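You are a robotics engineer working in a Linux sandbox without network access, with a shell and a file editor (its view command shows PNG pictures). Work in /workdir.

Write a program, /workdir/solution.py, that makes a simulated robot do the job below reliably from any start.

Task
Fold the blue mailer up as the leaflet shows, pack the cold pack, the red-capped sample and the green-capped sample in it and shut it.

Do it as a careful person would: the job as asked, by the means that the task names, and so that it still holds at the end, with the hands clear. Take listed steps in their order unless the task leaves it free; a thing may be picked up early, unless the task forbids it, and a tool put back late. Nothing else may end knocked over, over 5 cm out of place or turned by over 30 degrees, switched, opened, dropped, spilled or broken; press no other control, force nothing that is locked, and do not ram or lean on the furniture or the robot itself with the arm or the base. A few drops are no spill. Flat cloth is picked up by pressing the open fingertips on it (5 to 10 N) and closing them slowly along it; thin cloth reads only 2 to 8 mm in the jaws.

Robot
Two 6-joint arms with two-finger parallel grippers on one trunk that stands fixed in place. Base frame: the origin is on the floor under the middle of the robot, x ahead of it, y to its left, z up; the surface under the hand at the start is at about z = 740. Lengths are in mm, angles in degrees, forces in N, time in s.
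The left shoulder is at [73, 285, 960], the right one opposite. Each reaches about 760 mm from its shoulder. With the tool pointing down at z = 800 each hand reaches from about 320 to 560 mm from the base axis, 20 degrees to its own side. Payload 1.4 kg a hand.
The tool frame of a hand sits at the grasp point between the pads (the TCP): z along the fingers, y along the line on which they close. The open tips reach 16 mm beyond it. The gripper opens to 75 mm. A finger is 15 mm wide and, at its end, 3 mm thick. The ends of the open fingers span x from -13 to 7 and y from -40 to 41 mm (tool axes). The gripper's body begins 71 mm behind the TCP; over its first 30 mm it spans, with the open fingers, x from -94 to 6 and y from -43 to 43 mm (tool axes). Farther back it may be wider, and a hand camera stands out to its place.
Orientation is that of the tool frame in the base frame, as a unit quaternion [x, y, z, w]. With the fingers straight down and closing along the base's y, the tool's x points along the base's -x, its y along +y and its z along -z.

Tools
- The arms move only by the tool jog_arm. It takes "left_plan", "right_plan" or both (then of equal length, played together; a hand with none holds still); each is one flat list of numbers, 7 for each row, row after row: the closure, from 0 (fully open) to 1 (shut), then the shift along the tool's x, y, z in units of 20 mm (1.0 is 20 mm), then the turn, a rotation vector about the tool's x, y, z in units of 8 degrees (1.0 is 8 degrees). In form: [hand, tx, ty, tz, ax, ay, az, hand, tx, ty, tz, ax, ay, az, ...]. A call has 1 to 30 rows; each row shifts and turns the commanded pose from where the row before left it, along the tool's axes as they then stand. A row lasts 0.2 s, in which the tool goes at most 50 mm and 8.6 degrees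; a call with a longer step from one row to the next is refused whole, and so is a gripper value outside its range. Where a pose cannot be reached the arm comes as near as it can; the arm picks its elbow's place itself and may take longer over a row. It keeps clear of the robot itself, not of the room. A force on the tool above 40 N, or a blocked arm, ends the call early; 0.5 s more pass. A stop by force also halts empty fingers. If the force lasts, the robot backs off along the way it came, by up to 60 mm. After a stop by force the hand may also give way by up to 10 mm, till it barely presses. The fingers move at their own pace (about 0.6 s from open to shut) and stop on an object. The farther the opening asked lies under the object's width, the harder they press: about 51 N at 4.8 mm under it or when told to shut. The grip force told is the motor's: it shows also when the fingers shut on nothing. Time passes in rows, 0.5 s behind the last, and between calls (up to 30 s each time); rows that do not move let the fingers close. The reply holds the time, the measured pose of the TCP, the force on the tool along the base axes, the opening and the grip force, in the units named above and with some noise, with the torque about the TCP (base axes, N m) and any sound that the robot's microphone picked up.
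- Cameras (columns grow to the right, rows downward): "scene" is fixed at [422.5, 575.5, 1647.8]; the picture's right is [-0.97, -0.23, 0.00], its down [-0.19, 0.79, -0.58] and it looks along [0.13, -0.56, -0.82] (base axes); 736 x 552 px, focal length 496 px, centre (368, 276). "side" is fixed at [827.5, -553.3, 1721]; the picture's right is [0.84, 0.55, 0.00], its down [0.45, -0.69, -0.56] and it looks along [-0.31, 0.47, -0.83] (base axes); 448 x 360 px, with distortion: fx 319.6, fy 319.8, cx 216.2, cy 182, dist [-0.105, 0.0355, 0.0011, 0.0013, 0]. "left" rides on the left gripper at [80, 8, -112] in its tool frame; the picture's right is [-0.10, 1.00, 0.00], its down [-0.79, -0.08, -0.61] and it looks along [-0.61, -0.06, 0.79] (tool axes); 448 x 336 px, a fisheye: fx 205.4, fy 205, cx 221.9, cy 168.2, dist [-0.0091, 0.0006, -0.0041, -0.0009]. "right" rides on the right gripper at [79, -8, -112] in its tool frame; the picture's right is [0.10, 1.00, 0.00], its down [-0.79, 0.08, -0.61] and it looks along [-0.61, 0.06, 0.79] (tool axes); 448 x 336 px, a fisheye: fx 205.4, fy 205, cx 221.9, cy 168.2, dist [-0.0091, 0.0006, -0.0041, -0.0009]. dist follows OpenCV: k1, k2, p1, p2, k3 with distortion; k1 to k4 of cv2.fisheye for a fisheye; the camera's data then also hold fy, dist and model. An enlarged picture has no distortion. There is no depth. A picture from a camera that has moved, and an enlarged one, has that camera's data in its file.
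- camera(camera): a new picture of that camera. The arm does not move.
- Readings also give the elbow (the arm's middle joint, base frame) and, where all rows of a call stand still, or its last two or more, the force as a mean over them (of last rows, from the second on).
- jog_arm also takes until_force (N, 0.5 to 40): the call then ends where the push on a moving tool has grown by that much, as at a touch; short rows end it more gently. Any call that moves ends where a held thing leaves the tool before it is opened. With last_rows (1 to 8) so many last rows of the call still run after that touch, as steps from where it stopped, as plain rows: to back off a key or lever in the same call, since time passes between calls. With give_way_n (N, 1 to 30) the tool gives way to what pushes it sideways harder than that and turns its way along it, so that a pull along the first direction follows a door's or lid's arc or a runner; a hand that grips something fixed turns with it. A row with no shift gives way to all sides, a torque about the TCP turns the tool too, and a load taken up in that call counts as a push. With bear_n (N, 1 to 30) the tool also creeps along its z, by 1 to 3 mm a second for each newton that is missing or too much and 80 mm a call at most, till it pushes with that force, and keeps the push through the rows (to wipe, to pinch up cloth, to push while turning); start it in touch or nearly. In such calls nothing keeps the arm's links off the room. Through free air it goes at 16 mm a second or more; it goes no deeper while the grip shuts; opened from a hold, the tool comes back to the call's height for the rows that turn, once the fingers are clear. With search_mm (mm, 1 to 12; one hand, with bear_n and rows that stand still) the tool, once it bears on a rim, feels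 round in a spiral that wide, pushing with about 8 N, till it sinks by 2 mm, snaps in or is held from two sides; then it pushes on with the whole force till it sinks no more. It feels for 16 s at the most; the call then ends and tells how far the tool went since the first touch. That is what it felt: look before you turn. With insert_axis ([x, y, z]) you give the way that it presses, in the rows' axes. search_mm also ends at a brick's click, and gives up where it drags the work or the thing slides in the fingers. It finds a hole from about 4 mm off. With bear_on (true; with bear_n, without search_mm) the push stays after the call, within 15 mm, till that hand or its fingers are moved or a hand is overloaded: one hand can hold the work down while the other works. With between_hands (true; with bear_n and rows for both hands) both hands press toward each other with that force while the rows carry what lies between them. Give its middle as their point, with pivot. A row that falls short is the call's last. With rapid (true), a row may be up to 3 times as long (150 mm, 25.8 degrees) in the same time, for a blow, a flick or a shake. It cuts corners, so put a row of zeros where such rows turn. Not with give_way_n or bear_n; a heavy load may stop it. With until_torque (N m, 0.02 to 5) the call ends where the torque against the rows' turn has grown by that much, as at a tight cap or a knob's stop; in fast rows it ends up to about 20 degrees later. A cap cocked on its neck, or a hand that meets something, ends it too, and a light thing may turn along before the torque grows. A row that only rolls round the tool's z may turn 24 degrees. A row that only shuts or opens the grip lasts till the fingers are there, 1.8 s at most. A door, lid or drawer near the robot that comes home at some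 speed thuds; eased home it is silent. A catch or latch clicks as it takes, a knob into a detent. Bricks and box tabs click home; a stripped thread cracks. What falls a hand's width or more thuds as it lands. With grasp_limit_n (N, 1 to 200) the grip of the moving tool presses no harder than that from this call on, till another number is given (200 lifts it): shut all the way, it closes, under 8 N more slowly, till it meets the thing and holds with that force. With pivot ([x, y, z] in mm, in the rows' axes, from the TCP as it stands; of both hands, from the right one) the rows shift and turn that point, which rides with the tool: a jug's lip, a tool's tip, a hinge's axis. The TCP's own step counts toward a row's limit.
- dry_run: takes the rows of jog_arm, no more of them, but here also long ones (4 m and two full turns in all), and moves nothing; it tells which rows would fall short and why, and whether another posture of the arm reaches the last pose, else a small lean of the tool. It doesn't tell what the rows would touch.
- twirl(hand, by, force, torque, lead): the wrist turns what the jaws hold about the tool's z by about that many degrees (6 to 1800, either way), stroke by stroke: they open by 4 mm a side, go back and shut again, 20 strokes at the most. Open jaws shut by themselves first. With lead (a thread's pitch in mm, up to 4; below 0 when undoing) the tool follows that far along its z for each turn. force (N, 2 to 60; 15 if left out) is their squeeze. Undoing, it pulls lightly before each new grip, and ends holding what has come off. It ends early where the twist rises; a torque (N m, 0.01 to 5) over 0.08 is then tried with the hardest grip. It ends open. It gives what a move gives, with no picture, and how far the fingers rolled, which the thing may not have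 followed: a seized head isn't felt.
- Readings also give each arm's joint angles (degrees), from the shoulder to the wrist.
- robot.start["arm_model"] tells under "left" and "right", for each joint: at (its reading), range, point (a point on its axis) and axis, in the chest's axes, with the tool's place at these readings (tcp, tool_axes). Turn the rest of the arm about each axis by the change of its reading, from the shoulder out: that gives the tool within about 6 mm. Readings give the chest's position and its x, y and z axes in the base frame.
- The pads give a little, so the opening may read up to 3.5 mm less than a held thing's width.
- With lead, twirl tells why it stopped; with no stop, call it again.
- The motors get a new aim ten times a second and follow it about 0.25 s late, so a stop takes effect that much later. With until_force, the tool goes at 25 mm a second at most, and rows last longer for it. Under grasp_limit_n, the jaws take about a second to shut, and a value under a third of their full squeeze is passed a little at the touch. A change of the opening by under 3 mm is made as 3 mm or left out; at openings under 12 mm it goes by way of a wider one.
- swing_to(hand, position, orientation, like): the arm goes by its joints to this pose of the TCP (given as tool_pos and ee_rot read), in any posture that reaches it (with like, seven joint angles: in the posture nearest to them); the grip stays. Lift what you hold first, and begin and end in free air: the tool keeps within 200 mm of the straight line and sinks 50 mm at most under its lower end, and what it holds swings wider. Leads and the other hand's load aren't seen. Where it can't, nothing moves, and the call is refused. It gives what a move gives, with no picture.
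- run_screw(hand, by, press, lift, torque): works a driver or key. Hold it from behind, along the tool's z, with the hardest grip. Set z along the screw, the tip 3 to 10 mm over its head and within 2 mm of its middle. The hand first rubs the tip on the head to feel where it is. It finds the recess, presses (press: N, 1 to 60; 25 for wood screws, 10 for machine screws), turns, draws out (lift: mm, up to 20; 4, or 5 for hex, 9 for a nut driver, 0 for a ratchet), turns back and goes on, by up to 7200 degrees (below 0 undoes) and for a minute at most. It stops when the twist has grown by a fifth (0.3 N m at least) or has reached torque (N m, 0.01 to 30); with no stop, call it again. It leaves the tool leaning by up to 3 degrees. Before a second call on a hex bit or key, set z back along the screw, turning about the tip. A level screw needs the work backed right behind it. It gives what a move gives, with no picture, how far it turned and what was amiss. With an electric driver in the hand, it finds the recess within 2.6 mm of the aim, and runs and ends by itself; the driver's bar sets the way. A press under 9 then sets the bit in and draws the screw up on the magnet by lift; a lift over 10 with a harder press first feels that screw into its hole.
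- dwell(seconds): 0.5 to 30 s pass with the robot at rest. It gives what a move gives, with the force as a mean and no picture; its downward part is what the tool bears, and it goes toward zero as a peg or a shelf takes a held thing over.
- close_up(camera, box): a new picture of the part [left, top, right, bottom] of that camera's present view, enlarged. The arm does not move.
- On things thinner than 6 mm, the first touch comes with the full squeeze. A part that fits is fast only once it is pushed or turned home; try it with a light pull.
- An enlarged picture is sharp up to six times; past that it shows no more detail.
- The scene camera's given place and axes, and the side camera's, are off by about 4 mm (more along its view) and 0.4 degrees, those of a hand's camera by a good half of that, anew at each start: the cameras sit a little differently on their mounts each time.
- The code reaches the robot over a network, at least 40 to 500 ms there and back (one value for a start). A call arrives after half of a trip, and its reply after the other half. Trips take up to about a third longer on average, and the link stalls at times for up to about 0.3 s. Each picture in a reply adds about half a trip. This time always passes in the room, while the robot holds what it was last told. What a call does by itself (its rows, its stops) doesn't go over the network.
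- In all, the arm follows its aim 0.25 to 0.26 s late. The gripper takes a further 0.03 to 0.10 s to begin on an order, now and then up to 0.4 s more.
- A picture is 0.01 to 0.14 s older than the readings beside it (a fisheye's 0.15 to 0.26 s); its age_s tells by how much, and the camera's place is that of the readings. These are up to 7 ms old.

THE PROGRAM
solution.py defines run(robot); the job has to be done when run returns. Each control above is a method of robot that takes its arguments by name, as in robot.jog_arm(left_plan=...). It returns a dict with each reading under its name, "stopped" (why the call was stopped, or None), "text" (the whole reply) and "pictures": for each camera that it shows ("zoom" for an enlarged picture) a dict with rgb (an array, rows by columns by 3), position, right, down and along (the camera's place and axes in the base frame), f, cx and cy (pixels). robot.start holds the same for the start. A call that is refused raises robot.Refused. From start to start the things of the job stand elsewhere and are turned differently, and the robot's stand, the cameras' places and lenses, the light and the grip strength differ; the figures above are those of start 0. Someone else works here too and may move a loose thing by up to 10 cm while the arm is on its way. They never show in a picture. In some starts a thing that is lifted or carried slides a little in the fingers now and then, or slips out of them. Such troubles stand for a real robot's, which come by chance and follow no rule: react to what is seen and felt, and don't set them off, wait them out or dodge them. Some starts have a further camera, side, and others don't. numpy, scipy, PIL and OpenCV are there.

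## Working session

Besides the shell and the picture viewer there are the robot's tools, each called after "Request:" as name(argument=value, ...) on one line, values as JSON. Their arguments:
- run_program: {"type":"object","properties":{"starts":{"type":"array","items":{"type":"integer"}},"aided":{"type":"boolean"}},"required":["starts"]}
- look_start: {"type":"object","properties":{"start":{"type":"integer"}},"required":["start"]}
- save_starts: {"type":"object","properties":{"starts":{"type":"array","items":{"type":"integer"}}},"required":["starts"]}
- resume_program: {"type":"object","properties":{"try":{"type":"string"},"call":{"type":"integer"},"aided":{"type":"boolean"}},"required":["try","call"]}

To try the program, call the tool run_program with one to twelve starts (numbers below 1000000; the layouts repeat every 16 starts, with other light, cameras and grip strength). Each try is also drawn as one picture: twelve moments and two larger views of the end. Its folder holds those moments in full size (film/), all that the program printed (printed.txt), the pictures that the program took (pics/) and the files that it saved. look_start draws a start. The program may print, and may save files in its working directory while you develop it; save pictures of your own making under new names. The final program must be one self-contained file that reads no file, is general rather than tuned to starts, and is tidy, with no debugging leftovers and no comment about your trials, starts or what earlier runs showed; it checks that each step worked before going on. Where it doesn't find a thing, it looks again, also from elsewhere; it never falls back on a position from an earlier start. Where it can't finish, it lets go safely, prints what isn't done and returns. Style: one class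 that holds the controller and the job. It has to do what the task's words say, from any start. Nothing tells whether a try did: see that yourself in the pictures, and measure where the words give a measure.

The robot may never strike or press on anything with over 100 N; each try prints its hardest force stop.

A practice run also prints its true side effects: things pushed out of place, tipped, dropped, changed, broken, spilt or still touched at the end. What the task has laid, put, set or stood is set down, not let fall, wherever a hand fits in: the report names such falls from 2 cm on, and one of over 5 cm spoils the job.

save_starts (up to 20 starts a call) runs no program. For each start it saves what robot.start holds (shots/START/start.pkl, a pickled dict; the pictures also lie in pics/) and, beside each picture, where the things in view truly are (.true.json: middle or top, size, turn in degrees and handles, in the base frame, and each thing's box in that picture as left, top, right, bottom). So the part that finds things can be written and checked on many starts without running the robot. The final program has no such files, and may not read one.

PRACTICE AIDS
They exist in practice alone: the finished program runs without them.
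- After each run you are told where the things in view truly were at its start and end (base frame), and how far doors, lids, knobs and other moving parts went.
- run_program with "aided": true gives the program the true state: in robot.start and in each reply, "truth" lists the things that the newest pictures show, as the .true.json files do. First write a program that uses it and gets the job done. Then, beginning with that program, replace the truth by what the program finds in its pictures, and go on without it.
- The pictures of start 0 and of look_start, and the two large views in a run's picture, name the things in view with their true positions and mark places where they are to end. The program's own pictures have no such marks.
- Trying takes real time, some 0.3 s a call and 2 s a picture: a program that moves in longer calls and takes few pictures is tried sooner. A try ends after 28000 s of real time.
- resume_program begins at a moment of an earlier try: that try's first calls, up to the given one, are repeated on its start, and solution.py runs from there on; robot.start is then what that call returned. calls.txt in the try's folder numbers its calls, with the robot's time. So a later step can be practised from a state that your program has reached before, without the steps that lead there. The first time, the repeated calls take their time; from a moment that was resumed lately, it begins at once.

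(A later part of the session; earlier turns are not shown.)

Request:
run_program(starts=[206,208,210,211,213,217], aided=true)

```text
start 206: the program ran to its end; ended at 1041 s after 470 calls; force stops 0; side effects: none; picture: runs/103_start206/film.png
truly, at the start (base frame, mm): blue mailer middle [399.0, 61.0, 741.0], turned -90.0 degrees; cold pack middle [414.0, 467.0, 748.0], turned -167.0 degrees; blue mailer inside top [403.0, 61.0, 743.0], turned -90.0 degrees; red-capped sample middle [379.0, -333.0, 748.0], turned 162.0 degrees; green-capped sample middle [510.0, -280.0, 748.0], turned 34.0 degrees; blue mailer right front ear middle [302.0, -62.0, 741.0], turned to -0.0 degrees (shut 90.0, open 0.0); blue mailer right wall top middle [399.0, -114.0, 741.0], turned to 0.0 degrees (shut 90.0, open 0.0); blue mailer right outer wall middle [399.0, -74.0, 741.0], turned to 0.0 degrees (shut 90.0, open 0.0); blue mailer right inner wall middle [399.0, -153.0, 741.0], turned to 0.0 degrees (shut 90.0, open 0.0); blue mailer front wall middle [301.0, 61.0, 741.0], turned to 0.0 degrees (shut 90.0, open 0.0); blue mailer left inner wall middle [399.0, 275.0, 741.0], turned to 0.0 degrees (shut 90.0, open 0.0); blue mailer right back ear middle [496.0, -62.0, 741.0], turned to 0.0 degrees (shut 90.0, open 0.0); blue mailer left wall top middle [399.0, 236.0, 741.0], turned to 0.0 degrees (shut 90.0, open 0.0); blue mailer left front ear middle [302.0, 184.0, 741.0], turned to -0.0 degrees (shut 90.0, open 0.0); blue mailer back wall middle [497.0, 61.0, 741.0], turned to -0.0 degrees (shut 90.0, open 0.0); blue mailer left outer wall middle [399.0, 196.0, 741.0], turned to 0.0 degrees (shut 90.0, open 0.0)
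truly, at the end (base frame, mm): blue mailer middle [463.0, -24.0, 741.0], turned -91.0 degrees; cold pack middle [465.0, 28.0, 751.0], turned 178.0 degrees; blue mailer inside top [467.0, -24.0, 743.0], turned -91.0 degrees; red-capped sample middle [465.0, -84.0, 751.0], turned -178.0 degrees; green-capped sample middle [463.0, -30.0, 751.0], turned 0.0 degrees; blue mailer right wall top middle [461.0, -119.0, 815.0], turned to 86.1 degrees (shut 90.0, open 0.0); blue mailer left wall top middle [464.0, 71.0, 814.0], turned to 94.8 degrees (shut 90.0, open 0.0); blue mailer left outer wall middle [464.0, 75.0, 778.0], turned to 89.7 degrees (shut 90.0, open 0.0); blue mailer right outer wall middle [461.0, -122.0, 778.0], turned to 89.6 degrees (shut 90.0, open 0.0); blue mailer left front ear middle [430.0, 72.0, 777.0], turned to 89.6 degrees (shut 90.0, open 0.0); blue mailer right front ear middle [427.0, -118.0, 777.0], turned to 89.6 degrees (shut 90.0, open 0.0); blue mailer left inner wall middle [464.0, 68.0, 778.0], turned to 84.7 degrees (shut 90.0, open 0.0); blue mailer left lid wing middle [466.0, 64.0, 785.0], turned to 89.2 degrees (shut 90.0, open 0.0); blue mailer right inner wall middle [461.0, -115.0, 779.0], turned to 93.5 degrees (shut 90.0, open 0.0); blue mailer right lid wing middle [463.0, -111.0, 785.0], turned to 89.0 degrees (shut 90.0, open 0.0); blue mailer right back ear middle [495.0, -119.0, 776.0], turned to 89.6 degrees (shut 90.0, open 0.0)
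truly, parts that move: blue mailer right front ear turns from 90 (shut) to 0 (open) degrees: -0 at the start, -20.2 to 159.9 on the way, 89.6 at the end; blue mailer right wall top turns from 90 (shut) to 0 (open) degrees: 0 at the start, 0 to 90 on the way, 86.1 at the end; blue mailer right outer wall turns from 90 (shut) to 0 (open) degrees: 0 at the start, 0 to 90.4 on the way, 89.6 at the end; blue mailer right inner wall turns from 90 (shut) to 0 (open) degrees: 0 at the start, -2.6 to 134.8 on the way, 93.5 at the end; blue mailer front wall turns from 90 (shut) to 0 (open) degrees: 0 at the start, 0 to 143.9 on the way, 89.4 at the end; blue mailer left inner wall turns from 90 (shut) to 0 (open) degrees: 0 at the start, -2.6 to 104.2 on the way, 84.7 at the end; blue mailer right back ear turns from 90 (shut) to 0 (open) degrees: 0 at the start, 0 to 156.1 on the way, 89.6 at the end; blue mailer left wall top turns from 90 (shut) to 0 (open) degrees: 0 at the start, -1 to 99.2 on the way, 94.8 at the end
done

start 208: the program ran to its end; ended at 1042 s after 471 calls; force stops 0; side effects: none; picture: runs/103_start208/film.png
truly, at the start (base frame, mm): blue mailer middle [435.0, -135.0, 741.0], turned -94.0 degrees; cold pack middle [475.0, 343.0, 748.0], turned 33.0 degrees; blue mailer inside top [439.0, -135.0, 743.0], turned -94.0 degrees; red-capped sample middle [439.0, -497.0, 748.0], turned 157.0 degrees; green-capped sample middle [550.0, -421.0, 748.0], turned 62.0 degrees; blue mailer left front ear middle [347.0, -6.0, 741.0], turned to -0.0 degrees (shut 90.0, open 0.0); blue mailer left wall top middle [447.0, 40.0, 741.0], turned to 0.0 degrees (shut 90.0, open 0.0); blue mailer left outer wall middle [444.0,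 0.0, 741.0], turned to 0.0 degrees (shut 90.0, open 0.0); blue mailer front wall middle [337.0, -128.0, 741.0], turned to 0.0 degrees (shut 90.0, open 0.0); blue mailer left inner wall middle [450.0, 79.0, 741.0], turned to 0.0 degrees (shut 90.0, open 0.0); blue mailer left back ear middle [540.0, -19.0, 741.0], turned to 0.0 degrees (shut 90.0, open 0.0); blue mailer right front ear middle [330.0, -250.0, 741.0], turned to -0.0 degrees (shut 90.0, open 0.0); blue mailer right inner wall middle [420.0, -348.0, 741.0], turned to 0.0 degrees (shut 90.0, open 0.0); blue mailer back wall middle [533.0, -141.0, 741.0], turned to -0.0 degrees (shut 90.0, open 0.0); blue mailer right wall top middle [423.0, -309.0, 741.0], turned to 0.0 degrees (shut 90.0, open 0.0); blue mailer right outer wall middle [425.0, -269.0, 741.0], turned to 0.0 degrees (shut 90.0, open 0.0)
truly, at the end (base frame, mm): blue mailer middle [449.0, -19.0, 741.0], turned -91.0 degrees; blue mailer inside top [453.0, -19.0, 743.0], turned -91.0 degrees; red-capped sample middle [444.0, -79.0, 751.0], turned -177.0 degrees; green-capped sample middle [443.0, -22.0, 751.0], turned 0.0 degrees; blue mailer right wall top middle [447.0, -114.0, 815.0], turned to 89.1 degrees (shut 90.0, open 0.0); blue mailer left wall top middle [452.0, 76.0, 815.0], turned to 89.3 degrees (shut 90.0, open 0.0); blue mailer right outer wall middle [447.0, -118.0, 778.0], turned to 89.6 degrees (shut 90.0, open 0.0); blue mailer left outer wall middle [452.0, 79.0, 778.0], turned to 89.7 degrees (shut 90.0, open 0.0); blue mailer left front ear middle [417.0, 77.0, 777.0], turned to 89.6 degrees (shut 90.0, open 0.0); blue mailer right inner wall middle [447.0, -111.0, 779.0], turned to 90.7 degrees (shut 90.0, open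 0.0); blue mailer left inner wall middle [451.0, 73.0, 779.0], turned to 91.0 degrees (shut 90.0, open 0.0); blue mailer right back ear middle [480.0, -115.0, 776.0], turned to 89.6 degrees (shut 90.0, open 0.0); blue mailer right lid wing middle [449.0, -107.0, 785.0], turned to 88.8 degrees (shut 90.0, open 0.0); blue mailer left lid wing middle [453.0, 69.0, 785.0], turned to 88.2 degrees (shut 90.0, open 0.0); blue mailer right front ear middle [413.0, -113.0, 777.0], turned to 89.6 degrees (shut 90.0, open 0.0); blue mailer left back ear middle [485.0, 75.0, 776.0], turned to 89.6 degrees (shut 90.0, open 0.0)
truly, parts that move: blue mailer left front ear turns from 90 (shut) to 0 (open) degrees: -0 at the start, -21.1 to 161.2 on the way, 89.6 at the end; blue mailer left wall top turns from 90 (shut) to 0 (open) degrees: 0 at the start, -0.8 to 90.7 on the way, 89.3 at the end; blue mailer left outer wall turns from 90 (shut) to 0 (open) degrees: 0 at the start, 0 to 90.4 on the way, 89.7 at the end; blue mailer front wall turns from 90 (shut) to 0 (open) degrees: 0 at the start, 0 to 144.2 on the way, 89.4 at the end; blue mailer left inner wall turns from 90 (shut) to 0 (open) degrees: 0 at the start, -1.4 to 137.1 on the way, 91 at the end; blue mailer left back ear turns from 90 (shut) to 0 (open) degrees: 0 at the start, 0 to 155.9 on the way, 89.6 at the end; blue mailer right front ear turns from 90 (shut) to 0 (open) degrees: -0 at the start, -23.9 to 157.9 on the way, 89.6 at the end; blue mailer right inner wall turns from 90 (shut) to 0 (open) degrees: 0 at the start, -3.3 to 129.8 on the way, 90.7 at the end
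done

start 210: the program ran to its end; ended at 1084 s after 495 calls; force stops 0; side effects: none; picture: runs/103_start210/film.png
truly, at the start (base frame, mm): blue mailer middle [335.0, -49.0, 741.0], turned -90.0 degrees; cold pack middle [362.0, 420.0, 748.0], turned 158.0 degrees; blue mailer inside top [339.0, -49.0, 743.0], turned -90.0 degrees; red-capped sample middle [276.0, -379.0, 748.0], turned 153.0 degrees; green-capped sample middle [388.0, -424.0, 748.0], turned -179.0 degrees; blue mailer right wall top middle [334.0, -224.0, 741.0], turned to 0.0 degrees (shut 90.0, open 0.0); blue mailer right inner wall middle [333.0, -263.0, 741.0], turned to 0.0 degrees (shut 90.0, open 0.0); blue mailer left front ear middle [239.0, 74.0, 741.0], turned to -0.0 degrees (shut 90.0, open 0.0); blue mailer right outer wall middle [334.0, -184.0, 741.0], turned to 0.0 degrees (shut 90.0, open 0.0); blue mailer left outer wall middle [336.0, 86.0, 741.0], turned to 0.0 degrees (shut 90.0, open 0.0); blue mailer left wall top middle [336.0, 126.0, 741.0], turned to 0.0 degrees (shut 90.0, open 0.0); blue mailer front wall middle [237.0, -48.0, 741.0], turned to 0.0 degrees (shut 90.0, open 0.0); blue mailer right front ear middle [237.0, -171.0, 741.0], turned to -0.0 degrees (shut 90.0, open 0.0); blue mailer right back ear middle [431.0, -172.0, 741.0], turned to 0.0 degrees (shut 90.0, open 0.0); blue mailer left inner wall middle [337.0, 165.0, 741.0], turned to 0.0 degrees (shut 90.0, open 0.0); blue mailer left back ear middle [433.0, 73.0, 741.0], turned to 0.0 degrees (shut 90.0, open 0.0)
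truly, at the end (base frame, mm): blue mailer middle [458.0, -29.0, 741.0], turned -90.0 degrees; cold pack middle [459.0, 24.0, 751.0], turned -180.0 degrees; blue mailer inside top [462.0, -29.0, 743.0], turned -90.0 degrees; red-capped sample middle [459.0, -87.0, 751.0], turned -177.0 degrees; green-capped sample middle [456.0, -34.0, 751.0], turned -179.0 degrees; blue mailer left wall top middle [457.0, 66.0, 815.0], turned to 89.0 degrees (shut 90.0, open 0.0); blue mailer right wall top middle [459.0, -124.0, 814.0], turned to 91.1 degrees (shut 90.0, open 0.0); blue mailer left outer wall middle [457.0, 70.0, 778.0], turned to 89.7 degrees (shut 90.0, open 0.0); blue mailer right outer wall middle [459.0, -127.0, 778.0], turned to 89.6 degrees (shut 90.0, open 0.0); blue mailer left inner wall middle [458.0, 63.0, 779.0], turned to 91.3 degrees (shut 90.0, open 0.0); blue mailer left front ear middle [423.0, 66.0, 777.0], turned to 89.6 degrees (shut 90.0, open 0.0); blue mailer left lid wing middle [459.0, 59.0, 785.0], turned to 88.2 degrees (shut 90.0, open 0.0); blue mailer left back ear middle [491.0, 67.0, 776.0], turned to 89.6 degrees (shut 90.0, open 0.0); blue mailer right front ear middle [424.0, -124.0, 777.0], turned to 89.5 degrees (shut 90.0, open 0.0); blue mailer right inner wall middle [459.0, -120.0, 778.0], turned to 88.3 degrees (shut 90.0, open 0.0); blue mailer right lid wing middle [460.0, -116.0, 785.0], turned to 89.2 degrees (shut 90.0, open 0.0)
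truly, parts that move: blue mailer right wall top turns from 90 (shut) to 0 (open) degrees: 0 at the start, -0.9 to 99.3 on the way, 91.1 at the end; blue mailer right inner wall turns from 90 (shut) to 0 (open) degrees: 0 at the start, -1.9 to 107.8 on the way, 88.3 at the end; blue mailer left front ear turns from 90 (shut) to 0 (open) degrees: -0 at the start, -19.4 to 156.9 on the way, 89.6 at the end; blue mailer right outer wall turns from 90 (shut) to 0 (open) degrees: 0 at the start, 0 to 90.3 on the way, 89.6 at the end; blue mailer left outer wall turns from 90 (shut) to 0 (open) degrees: 0 at the start, 0 to 90.4 on the way, 89.7 at the end; blue mailer left wall top turns from 90 (shut) to 0 (open) degrees: 0 at the start, 0 to 91.2 on the way, 89 at the end; blue mailer front wall turns from 90 (shut) to 0 (open) degrees: 0 at the start, 0 to 143.6 on the way, 89.4 at the end; blue mailer right front ear turns from 90 (shut) to 0 (open) degrees: -0 at the start, -22.3 to 157.7 on the way, 89.5 at the end
done

start 211: the program ran to its end; ended at 1072 s after 470 calls; force stops 0; side effects: none; picture: runs/103_start211/film.png
truly, at the start (base frame, mm): blue mailer middle [399.0, -39.0, 741.0], turned -90.0 degrees; cold pack middle [390.0, 330.0, 748.0], turned 72.0 degrees; blue mailer inside top [403.0, -39.0, 743.0], turned -90.0 degrees; red-capped sample middle [358.0, -443.0, 748.0], turned -125.0 degrees; green-capped sample middle [490.0, -440.0, 748.0], turned 93.0 degrees; blue mailer front wall middle [301.0, -39.0, 741.0], turned to 0.0 degrees (shut 90.0, open 0.0); blue mailer left front ear middle [302.0, 84.0, 741.0], turned to -0.0 degrees (shut 90.0, open 0.0); blue mailer left outer wall middle [399.0,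 96.0, 741.0], turned to 0.0 degrees (shut 90.0, open 0.0); blue mailer right front ear middle [302.0, -162.0, 741.0], turned to -0.0 degrees (shut 90.0, open 0.0); blue mailer left wall top middle [399.0, 136.0, 741.0], turned to 0.0 degrees (shut 90.0, open 0.0); blue mailer left inner wall middle [399.0, 175.0, 741.0], turned to 0.0 degrees (shut 90.0, open 0.0); blue mailer right outer wall middle [399.0, -174.0, 741.0], turned to 0.0 degrees (shut 90.0, open 0.0); blue mailer back wall middle [497.0, -39.0, 741.0], turned to -0.0 degrees (shut 90.0, open 0.0); blue mailer left back ear middle [496.0, 84.0, 741.0], turned to 0.0 degrees (shut 90.0, open 0.0); blue mailer right wall top middle [399.0, -214.0, 741.0], turned to 0.0 degrees (shut 90.0, open 0.0); blue mailer right back ear middle [496.0, -162.0, 741.0], turned to 0.0 degrees (shut 90.0, open 0.0)
truly, at the end (base frame, mm): blue mailer middle [445.0, -22.0, 741.0], turned -88.0 degrees; cold pack middle [445.0, 34.0, 751.0], turned 0.0 degrees; blue mailer inside top [449.0, -22.0, 743.0], turned -88.0 degrees; green-capped sample middle [444.0, -24.0, 751.0], turned -178.0 degrees; blue mailer left wall top middle [442.0, 73.0, 815.0], turned to 89.1 degrees (shut 90.0, open 0.0); blue mailer right wall top middle [448.0, -117.0, 814.0], turned to 91.8 degrees (shut 90.0, open 0.0); blue mailer left outer wall middle [442.0, 77.0, 778.0], turned to 89.6 degrees (shut 90.0, open 0.0); blue mailer right outer wall middle [448.0, -120.0, 778.0], turned to 89.6 degrees (shut 90.0, open 0.0); blue mailer left front ear middle [408.0, 72.0, 777.0], turned to 89.6 degrees (shut 90.0, open 0.0); blue mailer left inner wall middle [442.0, 70.0, 779.0], turned to 90.6 degrees (shut 90.0, open 0.0); blue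 mailer left lid wing middle [444.0, 66.0, 785.0], turned to 88.9 degrees (shut 90.0, open 0.0); blue mailer right front ear middle [414.0, -118.0, 777.0], turned to 89.5 degrees (shut 90.0, open 0.0); blue mailer left back ear middle [475.0, 74.0, 776.0], turned to 89.6 degrees (shut 90.0, open 0.0); blue mailer right inner wall middle [448.0, -113.0, 778.0], turned to 87.7 degrees (shut 90.0, open 0.0); blue mailer right lid wing middle [449.0, -109.0, 785.0], turned to 89.2 degrees (shut 90.0, open 0.0); blue mailer right back ear middle [481.0, -116.0, 776.0], turned to 89.6 degrees (shut 90.0, open 0.0)
truly, parts that move: blue mailer front wall turns from 90 (shut) to 0 (open) degrees: 0 at the start, 0 to 143.2 on the way, 89.4 at the end; blue mailer left front ear turns from 90 (shut) to 0 (open) degrees: -0 at the start, -18.3 to 158.9 on the way, 89.6 at the end; blue mailer left outer wall turns from 90 (shut) to 0 (open) degrees: 0 at the start, 0 to 90.4 on the way, 89.6 at the end; blue mailer right front ear turns from 90 (shut) to 0 (open) degrees: -0 at the start, -21.5 to 153.4 on the way, 89.5 at the end; blue mailer left wall top turns from 90 (shut) to 0 (open) degrees: 0 at the start, -0.6 to 90.2 on the way, 89.1 at the end; blue mailer left inner wall turns from 90 (shut) to 0 (open) degrees: 0 at the start, -1.4 to 135.7 on the way, 90.6 at the end; blue mailer right outer wall turns from 90 (shut) to 0 (open) degrees: 0 at the start, 0 to 90.3 on the way, 89.6 at the end; blue mailer back wall turns from 90 (shut) to 0 (open) degrees: -0 at the start, -0 to 91.1 on the way, 90.7 at the end
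done

start 213: the program ran to its end; ended at 1005 s after 488 calls; force stops 0; side effects: none; picture: runs/103_start213/film.png
truly, at the start (base frame, mm): blue mailer middle [388.0, -52.0, 741.0], turned -95.0 degrees; cold pack middle [427.0, 362.0, 748.0], turned -68.0 degrees; blue mailer inside top [392.0, -52.0, 743.0], turned -95.0 degrees; red-capped sample middle [342.0, -449.0, 748.0], turned -66.0 degrees; green-capped sample middle [481.0, -410.0, 748.0], turned -57.0 degrees; blue mailer right inner wall middle [368.0, -265.0, 741.0], turned to 0.0 degrees (shut 90.0, open 0.0); blue mailer left front ear middle [303.0, 79.0, 741.0], turned to -0.0 degrees (shut 90.0, open 0.0); blue mailer front wall middle [291.0, -43.0, 741.0], turned to 0.0 degrees (shut 90.0, open 0.0); blue mailer right wall top middle [372.0, -226.0, 741.0], turned to 0.0 degrees (shut 90.0, open 0.0); blue mailer right outer wall middle [375.0, -186.0, 741.0], turned to 0.0 degrees (shut 90.0, open 0.0); blue mailer right front ear middle [280.0, -165.0, 741.0], turned to -0.0 degrees (shut 90.0, open 0.0); blue mailer left outer wall middle [401.0, 82.0, 741.0], turned to 0.0 degrees (shut 90.0, open 0.0); blue mailer left wall top middle [404.0, 122.0, 741.0], turned to 0.0 degrees (shut 90.0, open 0.0); blue mailer right back ear middle [473.0, -183.0, 741.0], turned to 0.0 degrees (shut 90.0, open 0.0); blue mailer left inner wall middle [408.0, 161.0, 741.0], turned to 0.0 degrees (shut 90.0, open 0.0); blue mailer left back ear middle [496.0, 61.0, 741.0], turned to 0.0 degrees (shut 90.0, open 0.0)
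truly, at the end (base frame, mm): blue mailer middle [435.0, 122.0, 741.0], turned -81.0 degrees; cold pack middle [424.0, 176.0, 751.0], turned 9.0 degrees; blue mailer inside top [439.0, 123.0, 743.0], turned -81.0 degrees; red-capped sample middle [443.0, 62.0, 751.0], turned 14.0 degrees; green-capped sample middle [434.0, 117.0, 751.0], turned 9.0 degrees; blue mailer left wall top middle [420.0, 216.0, 815.0], turned to 86.8 degrees (shut 90.0, open 0.0); blue mailer left lid wing middle [421.0, 208.0, 787.0], turned to 89.1 degrees (shut 90.0, open 0.0); blue mailer left outer wall middle [419.0, 219.0, 778.0], turned to 89.6 degrees (shut 90.0, open 0.0); blue mailer left back ear middle [453.0, 221.0, 776.0], turned to 89.6 degrees (shut 90.0, open 0.0); blue mailer left inner wall middle [421.0, 212.0, 779.0], turned to 92.7 degrees (shut 90.0, open 0.0); blue mailer left front ear middle [386.0, 210.0, 777.0], turned to 89.5 degrees (shut 90.0, open 0.0); blue mailer lid middle [436.0, 122.0, 815.0], turned to 88.9 degrees (shut 90.0, open 0.0); blue mailer back wall middle [496.0, 132.0, 778.0], turned to 91.0 degrees (shut 90.0, open 0.0); blue mailer tuck flap middle [377.0, 112.0, 782.0], turned to 90.8 degrees (shut 90.0, open 0.0); blue mailer front wall middle [374.0, 112.0, 778.0], turned to 89.3 degrees (shut 90.0, open 0.0); blue mailer right wall top middle [451.0, 28.0, 814.0], turned to 91.0 degrees (shut 90.0, open 0.0)
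truly, parts that move: blue mailer right inner wall turns from 90 (shut) to 0 (open) degrees: 0 at the start, -1.3 to 108.2 on the way, 88.5 at the end; blue mailer left front ear turns from 90 (shut) to 0 (open) degrees: -0 at the start, -20.9 to 157.7 on the way, 89.5 at the end; blue mailer front wall turns from 90 (shut) to 0 (open) degrees: 0 at the start, 0 to 144.2 on the way, 89.3 at the end; blue mailer right wall top turns from 90 (shut) to 0 (open) degrees: 0 at the start, -1.4 to 99.4 on the way, 91 at the end; blue mailer right outer wall turns from 90 (shut) to 0 (open) degrees: 0 at the start, 0 to 90.3 on the way, 89.6 at the end; blue mailer right front ear turns from 90 (shut) to 0 (open) degrees: -0 at the start, -23.8 to 157 on the way, 89.5 at the end; blue mailer left outer wall turns from 90 (shut) to 0 (open) degrees: 0 at the start, 0 to 90.4 on the way, 89.6 at the end; blue mailer left wall top turns from 90 (shut) to 0 (open) degrees: 0 at the start, -0.4 to 90.1 on the way, 86.8 at the end
done

start 217: the program ran to its end; ended at 824 s after 375 calls; force stops 0; side effects: lab box right side is still touched; lab box right inner is still touched; picture: runs/103_start217/film.png
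truly, at the start (base frame, mm): blue mailer middle [387.0, 33.0, 741.0], turned -93.0 degrees; cold pack middle [384.0, 458.0, 748.0], turned -11.0 degrees; blue mailer inside top [391.0, 33.0, 743.0], turned -93.0 degrees; red-capped sample middle [359.0, -348.0, 748.0], turned 94.0 degrees; green-capped sample middle [499.0, -268.0, 748.0], turned -7.0 degrees; blue mailer right front ear middle [285.0, -85.0, 741.0], turned to -0.0 degrees (shut 90.0, open 0.0); blue mailer front wall middle [289.0, 38.0, 741.0], turned to 0.0 degrees (shut 90.0, open 0.0); blue mailer right wall top middle [379.0, -141.0, 741.0], turned to 0.0 degrees (shut 90.0, open 0.0); blue mailer left front ear middle [296.0, 160.0, 741.0], turned to -0.0 degrees (shut 90.0, open 0.0); blue mailer right outer wall middle [381.0, -101.0, 741.0], turned to 0.0 degrees (shut 90.0, open 0.0); blue mailer right inner wall middle [377.0, -180.0, 741.0], turned to 0.0 degrees (shut 90.0, open 0.0); blue mailer left outer wall middle [393.0, 168.0, 741.0], turned to 0.0 degrees (shut 90.0, open 0.0); blue mailer right back ear middle [478.0, -93.0, 741.0], turned to 0.0 degrees (shut 90.0, open 0.0); blue mailer left wall top middle [394.0, 208.0, 741.0], turned to 0.0 degrees (shut 90.0, open 0.0); blue mailer left inner wall middle [396.0, 247.0, 741.0], turned to 0.0 degrees (shut 90.0, open 0.0); blue mailer back wall middle [485.0, 29.0, 741.0], turned to -0.0 degrees (shut 90.0, open 0.0)
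truly, at the end (base frame, mm): blue mailer middle [362.0, -156.0, 874.0], turned -66.0 degrees; cold pack middle [384.0, 458.0, 748.0], turned -11.0 degrees; blue mailer inside top [365.0, -154.0, 875.0], turned -66.0 degrees; red-capped sample middle [359.0, -348.0, 748.0], turned 94.0 degrees; green-capped sample middle [499.0, -268.0, 748.0], turned -7.0 degrees; blue mailer right outer wall middle [402.0, -249.0, 900.0], turned to 89.6 degrees (shut 90.0, open 0.0); blue mailer right inner wall middle [396.0, -236.0, 907.0], turned to 109.7 degrees (shut 90.0, open 0.0); blue mailer right back ear middle [437.0, -230.0, 903.0], turned to 89.5 degrees (shut 90.0, open 0.0); blue mailer right front ear middle [366.0, -261.0, 901.0], turned to 89.5 degrees (shut 90.0, open 0.0); blue mailer right wall top middle [402.0, -250.0, 939.0], turned to 55.8 degrees (shut 90.0, open 0.0); blue mailer back wall middle [424.0, -132.0, 911.0], turned to 81.5 degrees (shut 90.0, open 0.0); blue mailer front wall middle [303.0, -185.0, 909.0], turned to 84.2 degrees (shut 90.0, open 0.0); blue mailer right lid wing middle [486.0, -240.0, 994.0], turned to 0.7 degrees (shut 90.0, open 0.0); blue mailer lid middle [441.0, -135.0, 1005.0], turned to -0.7 degrees (shut 90.0, open 0.0); blue mailer left back ear middle [361.0, -57.0, 923.0], turned to 90.2 degrees (shut 90.0, open 0.0); blue mailer left front ear middle [289.0, -85.0, 921.0], turned to 84.3 degrees (shut 90.0, open 0.0)
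truly, parts that move: blue mailer right front ear turns from 90 (shut) to 0 (open) degrees: -0 at the start, -19.3 to 161.4 on the way, 89.5 at the end; blue mailer front wall turns from 90 (shut) to 0 (open) degrees: 0 at the start, 0 to 143.5 on the way, 84.2 at the end; blue mailer right wall top turns from 90 (shut) to 0 (open) degrees: 0 at the start, -0.2 to 71.5 on the way, 55.8 at the end; blue mailer left front ear turns from 90 (shut) to 0 (open) degrees: -0 at the start, -22.2 to 153.9 on the way, 84.3 at the end; blue mailer right outer wall turns from 90 (shut) to 0 (open) degrees: 0 at the start, 0 to 90.4 on the way, 89.6 at the end; blue mailer right inner wall turns from 90 (shut) to 0 (open) degrees: 0 at the start, -3.8 to 134.3 on the way, 109.7 at the end; blue mailer left outer wall turns from 90 (shut) to 0 (open) degrees: 0 at the start, 0 to 83.2 on the way, 39.6 at the end; blue mailer right back ear turns from 90 (shut) to 0 (open) degrees: 0 at the start, 0 to 154.4 on the way, 89.5 at the end
FAIL 6 an inner wall does not click into its slots
```

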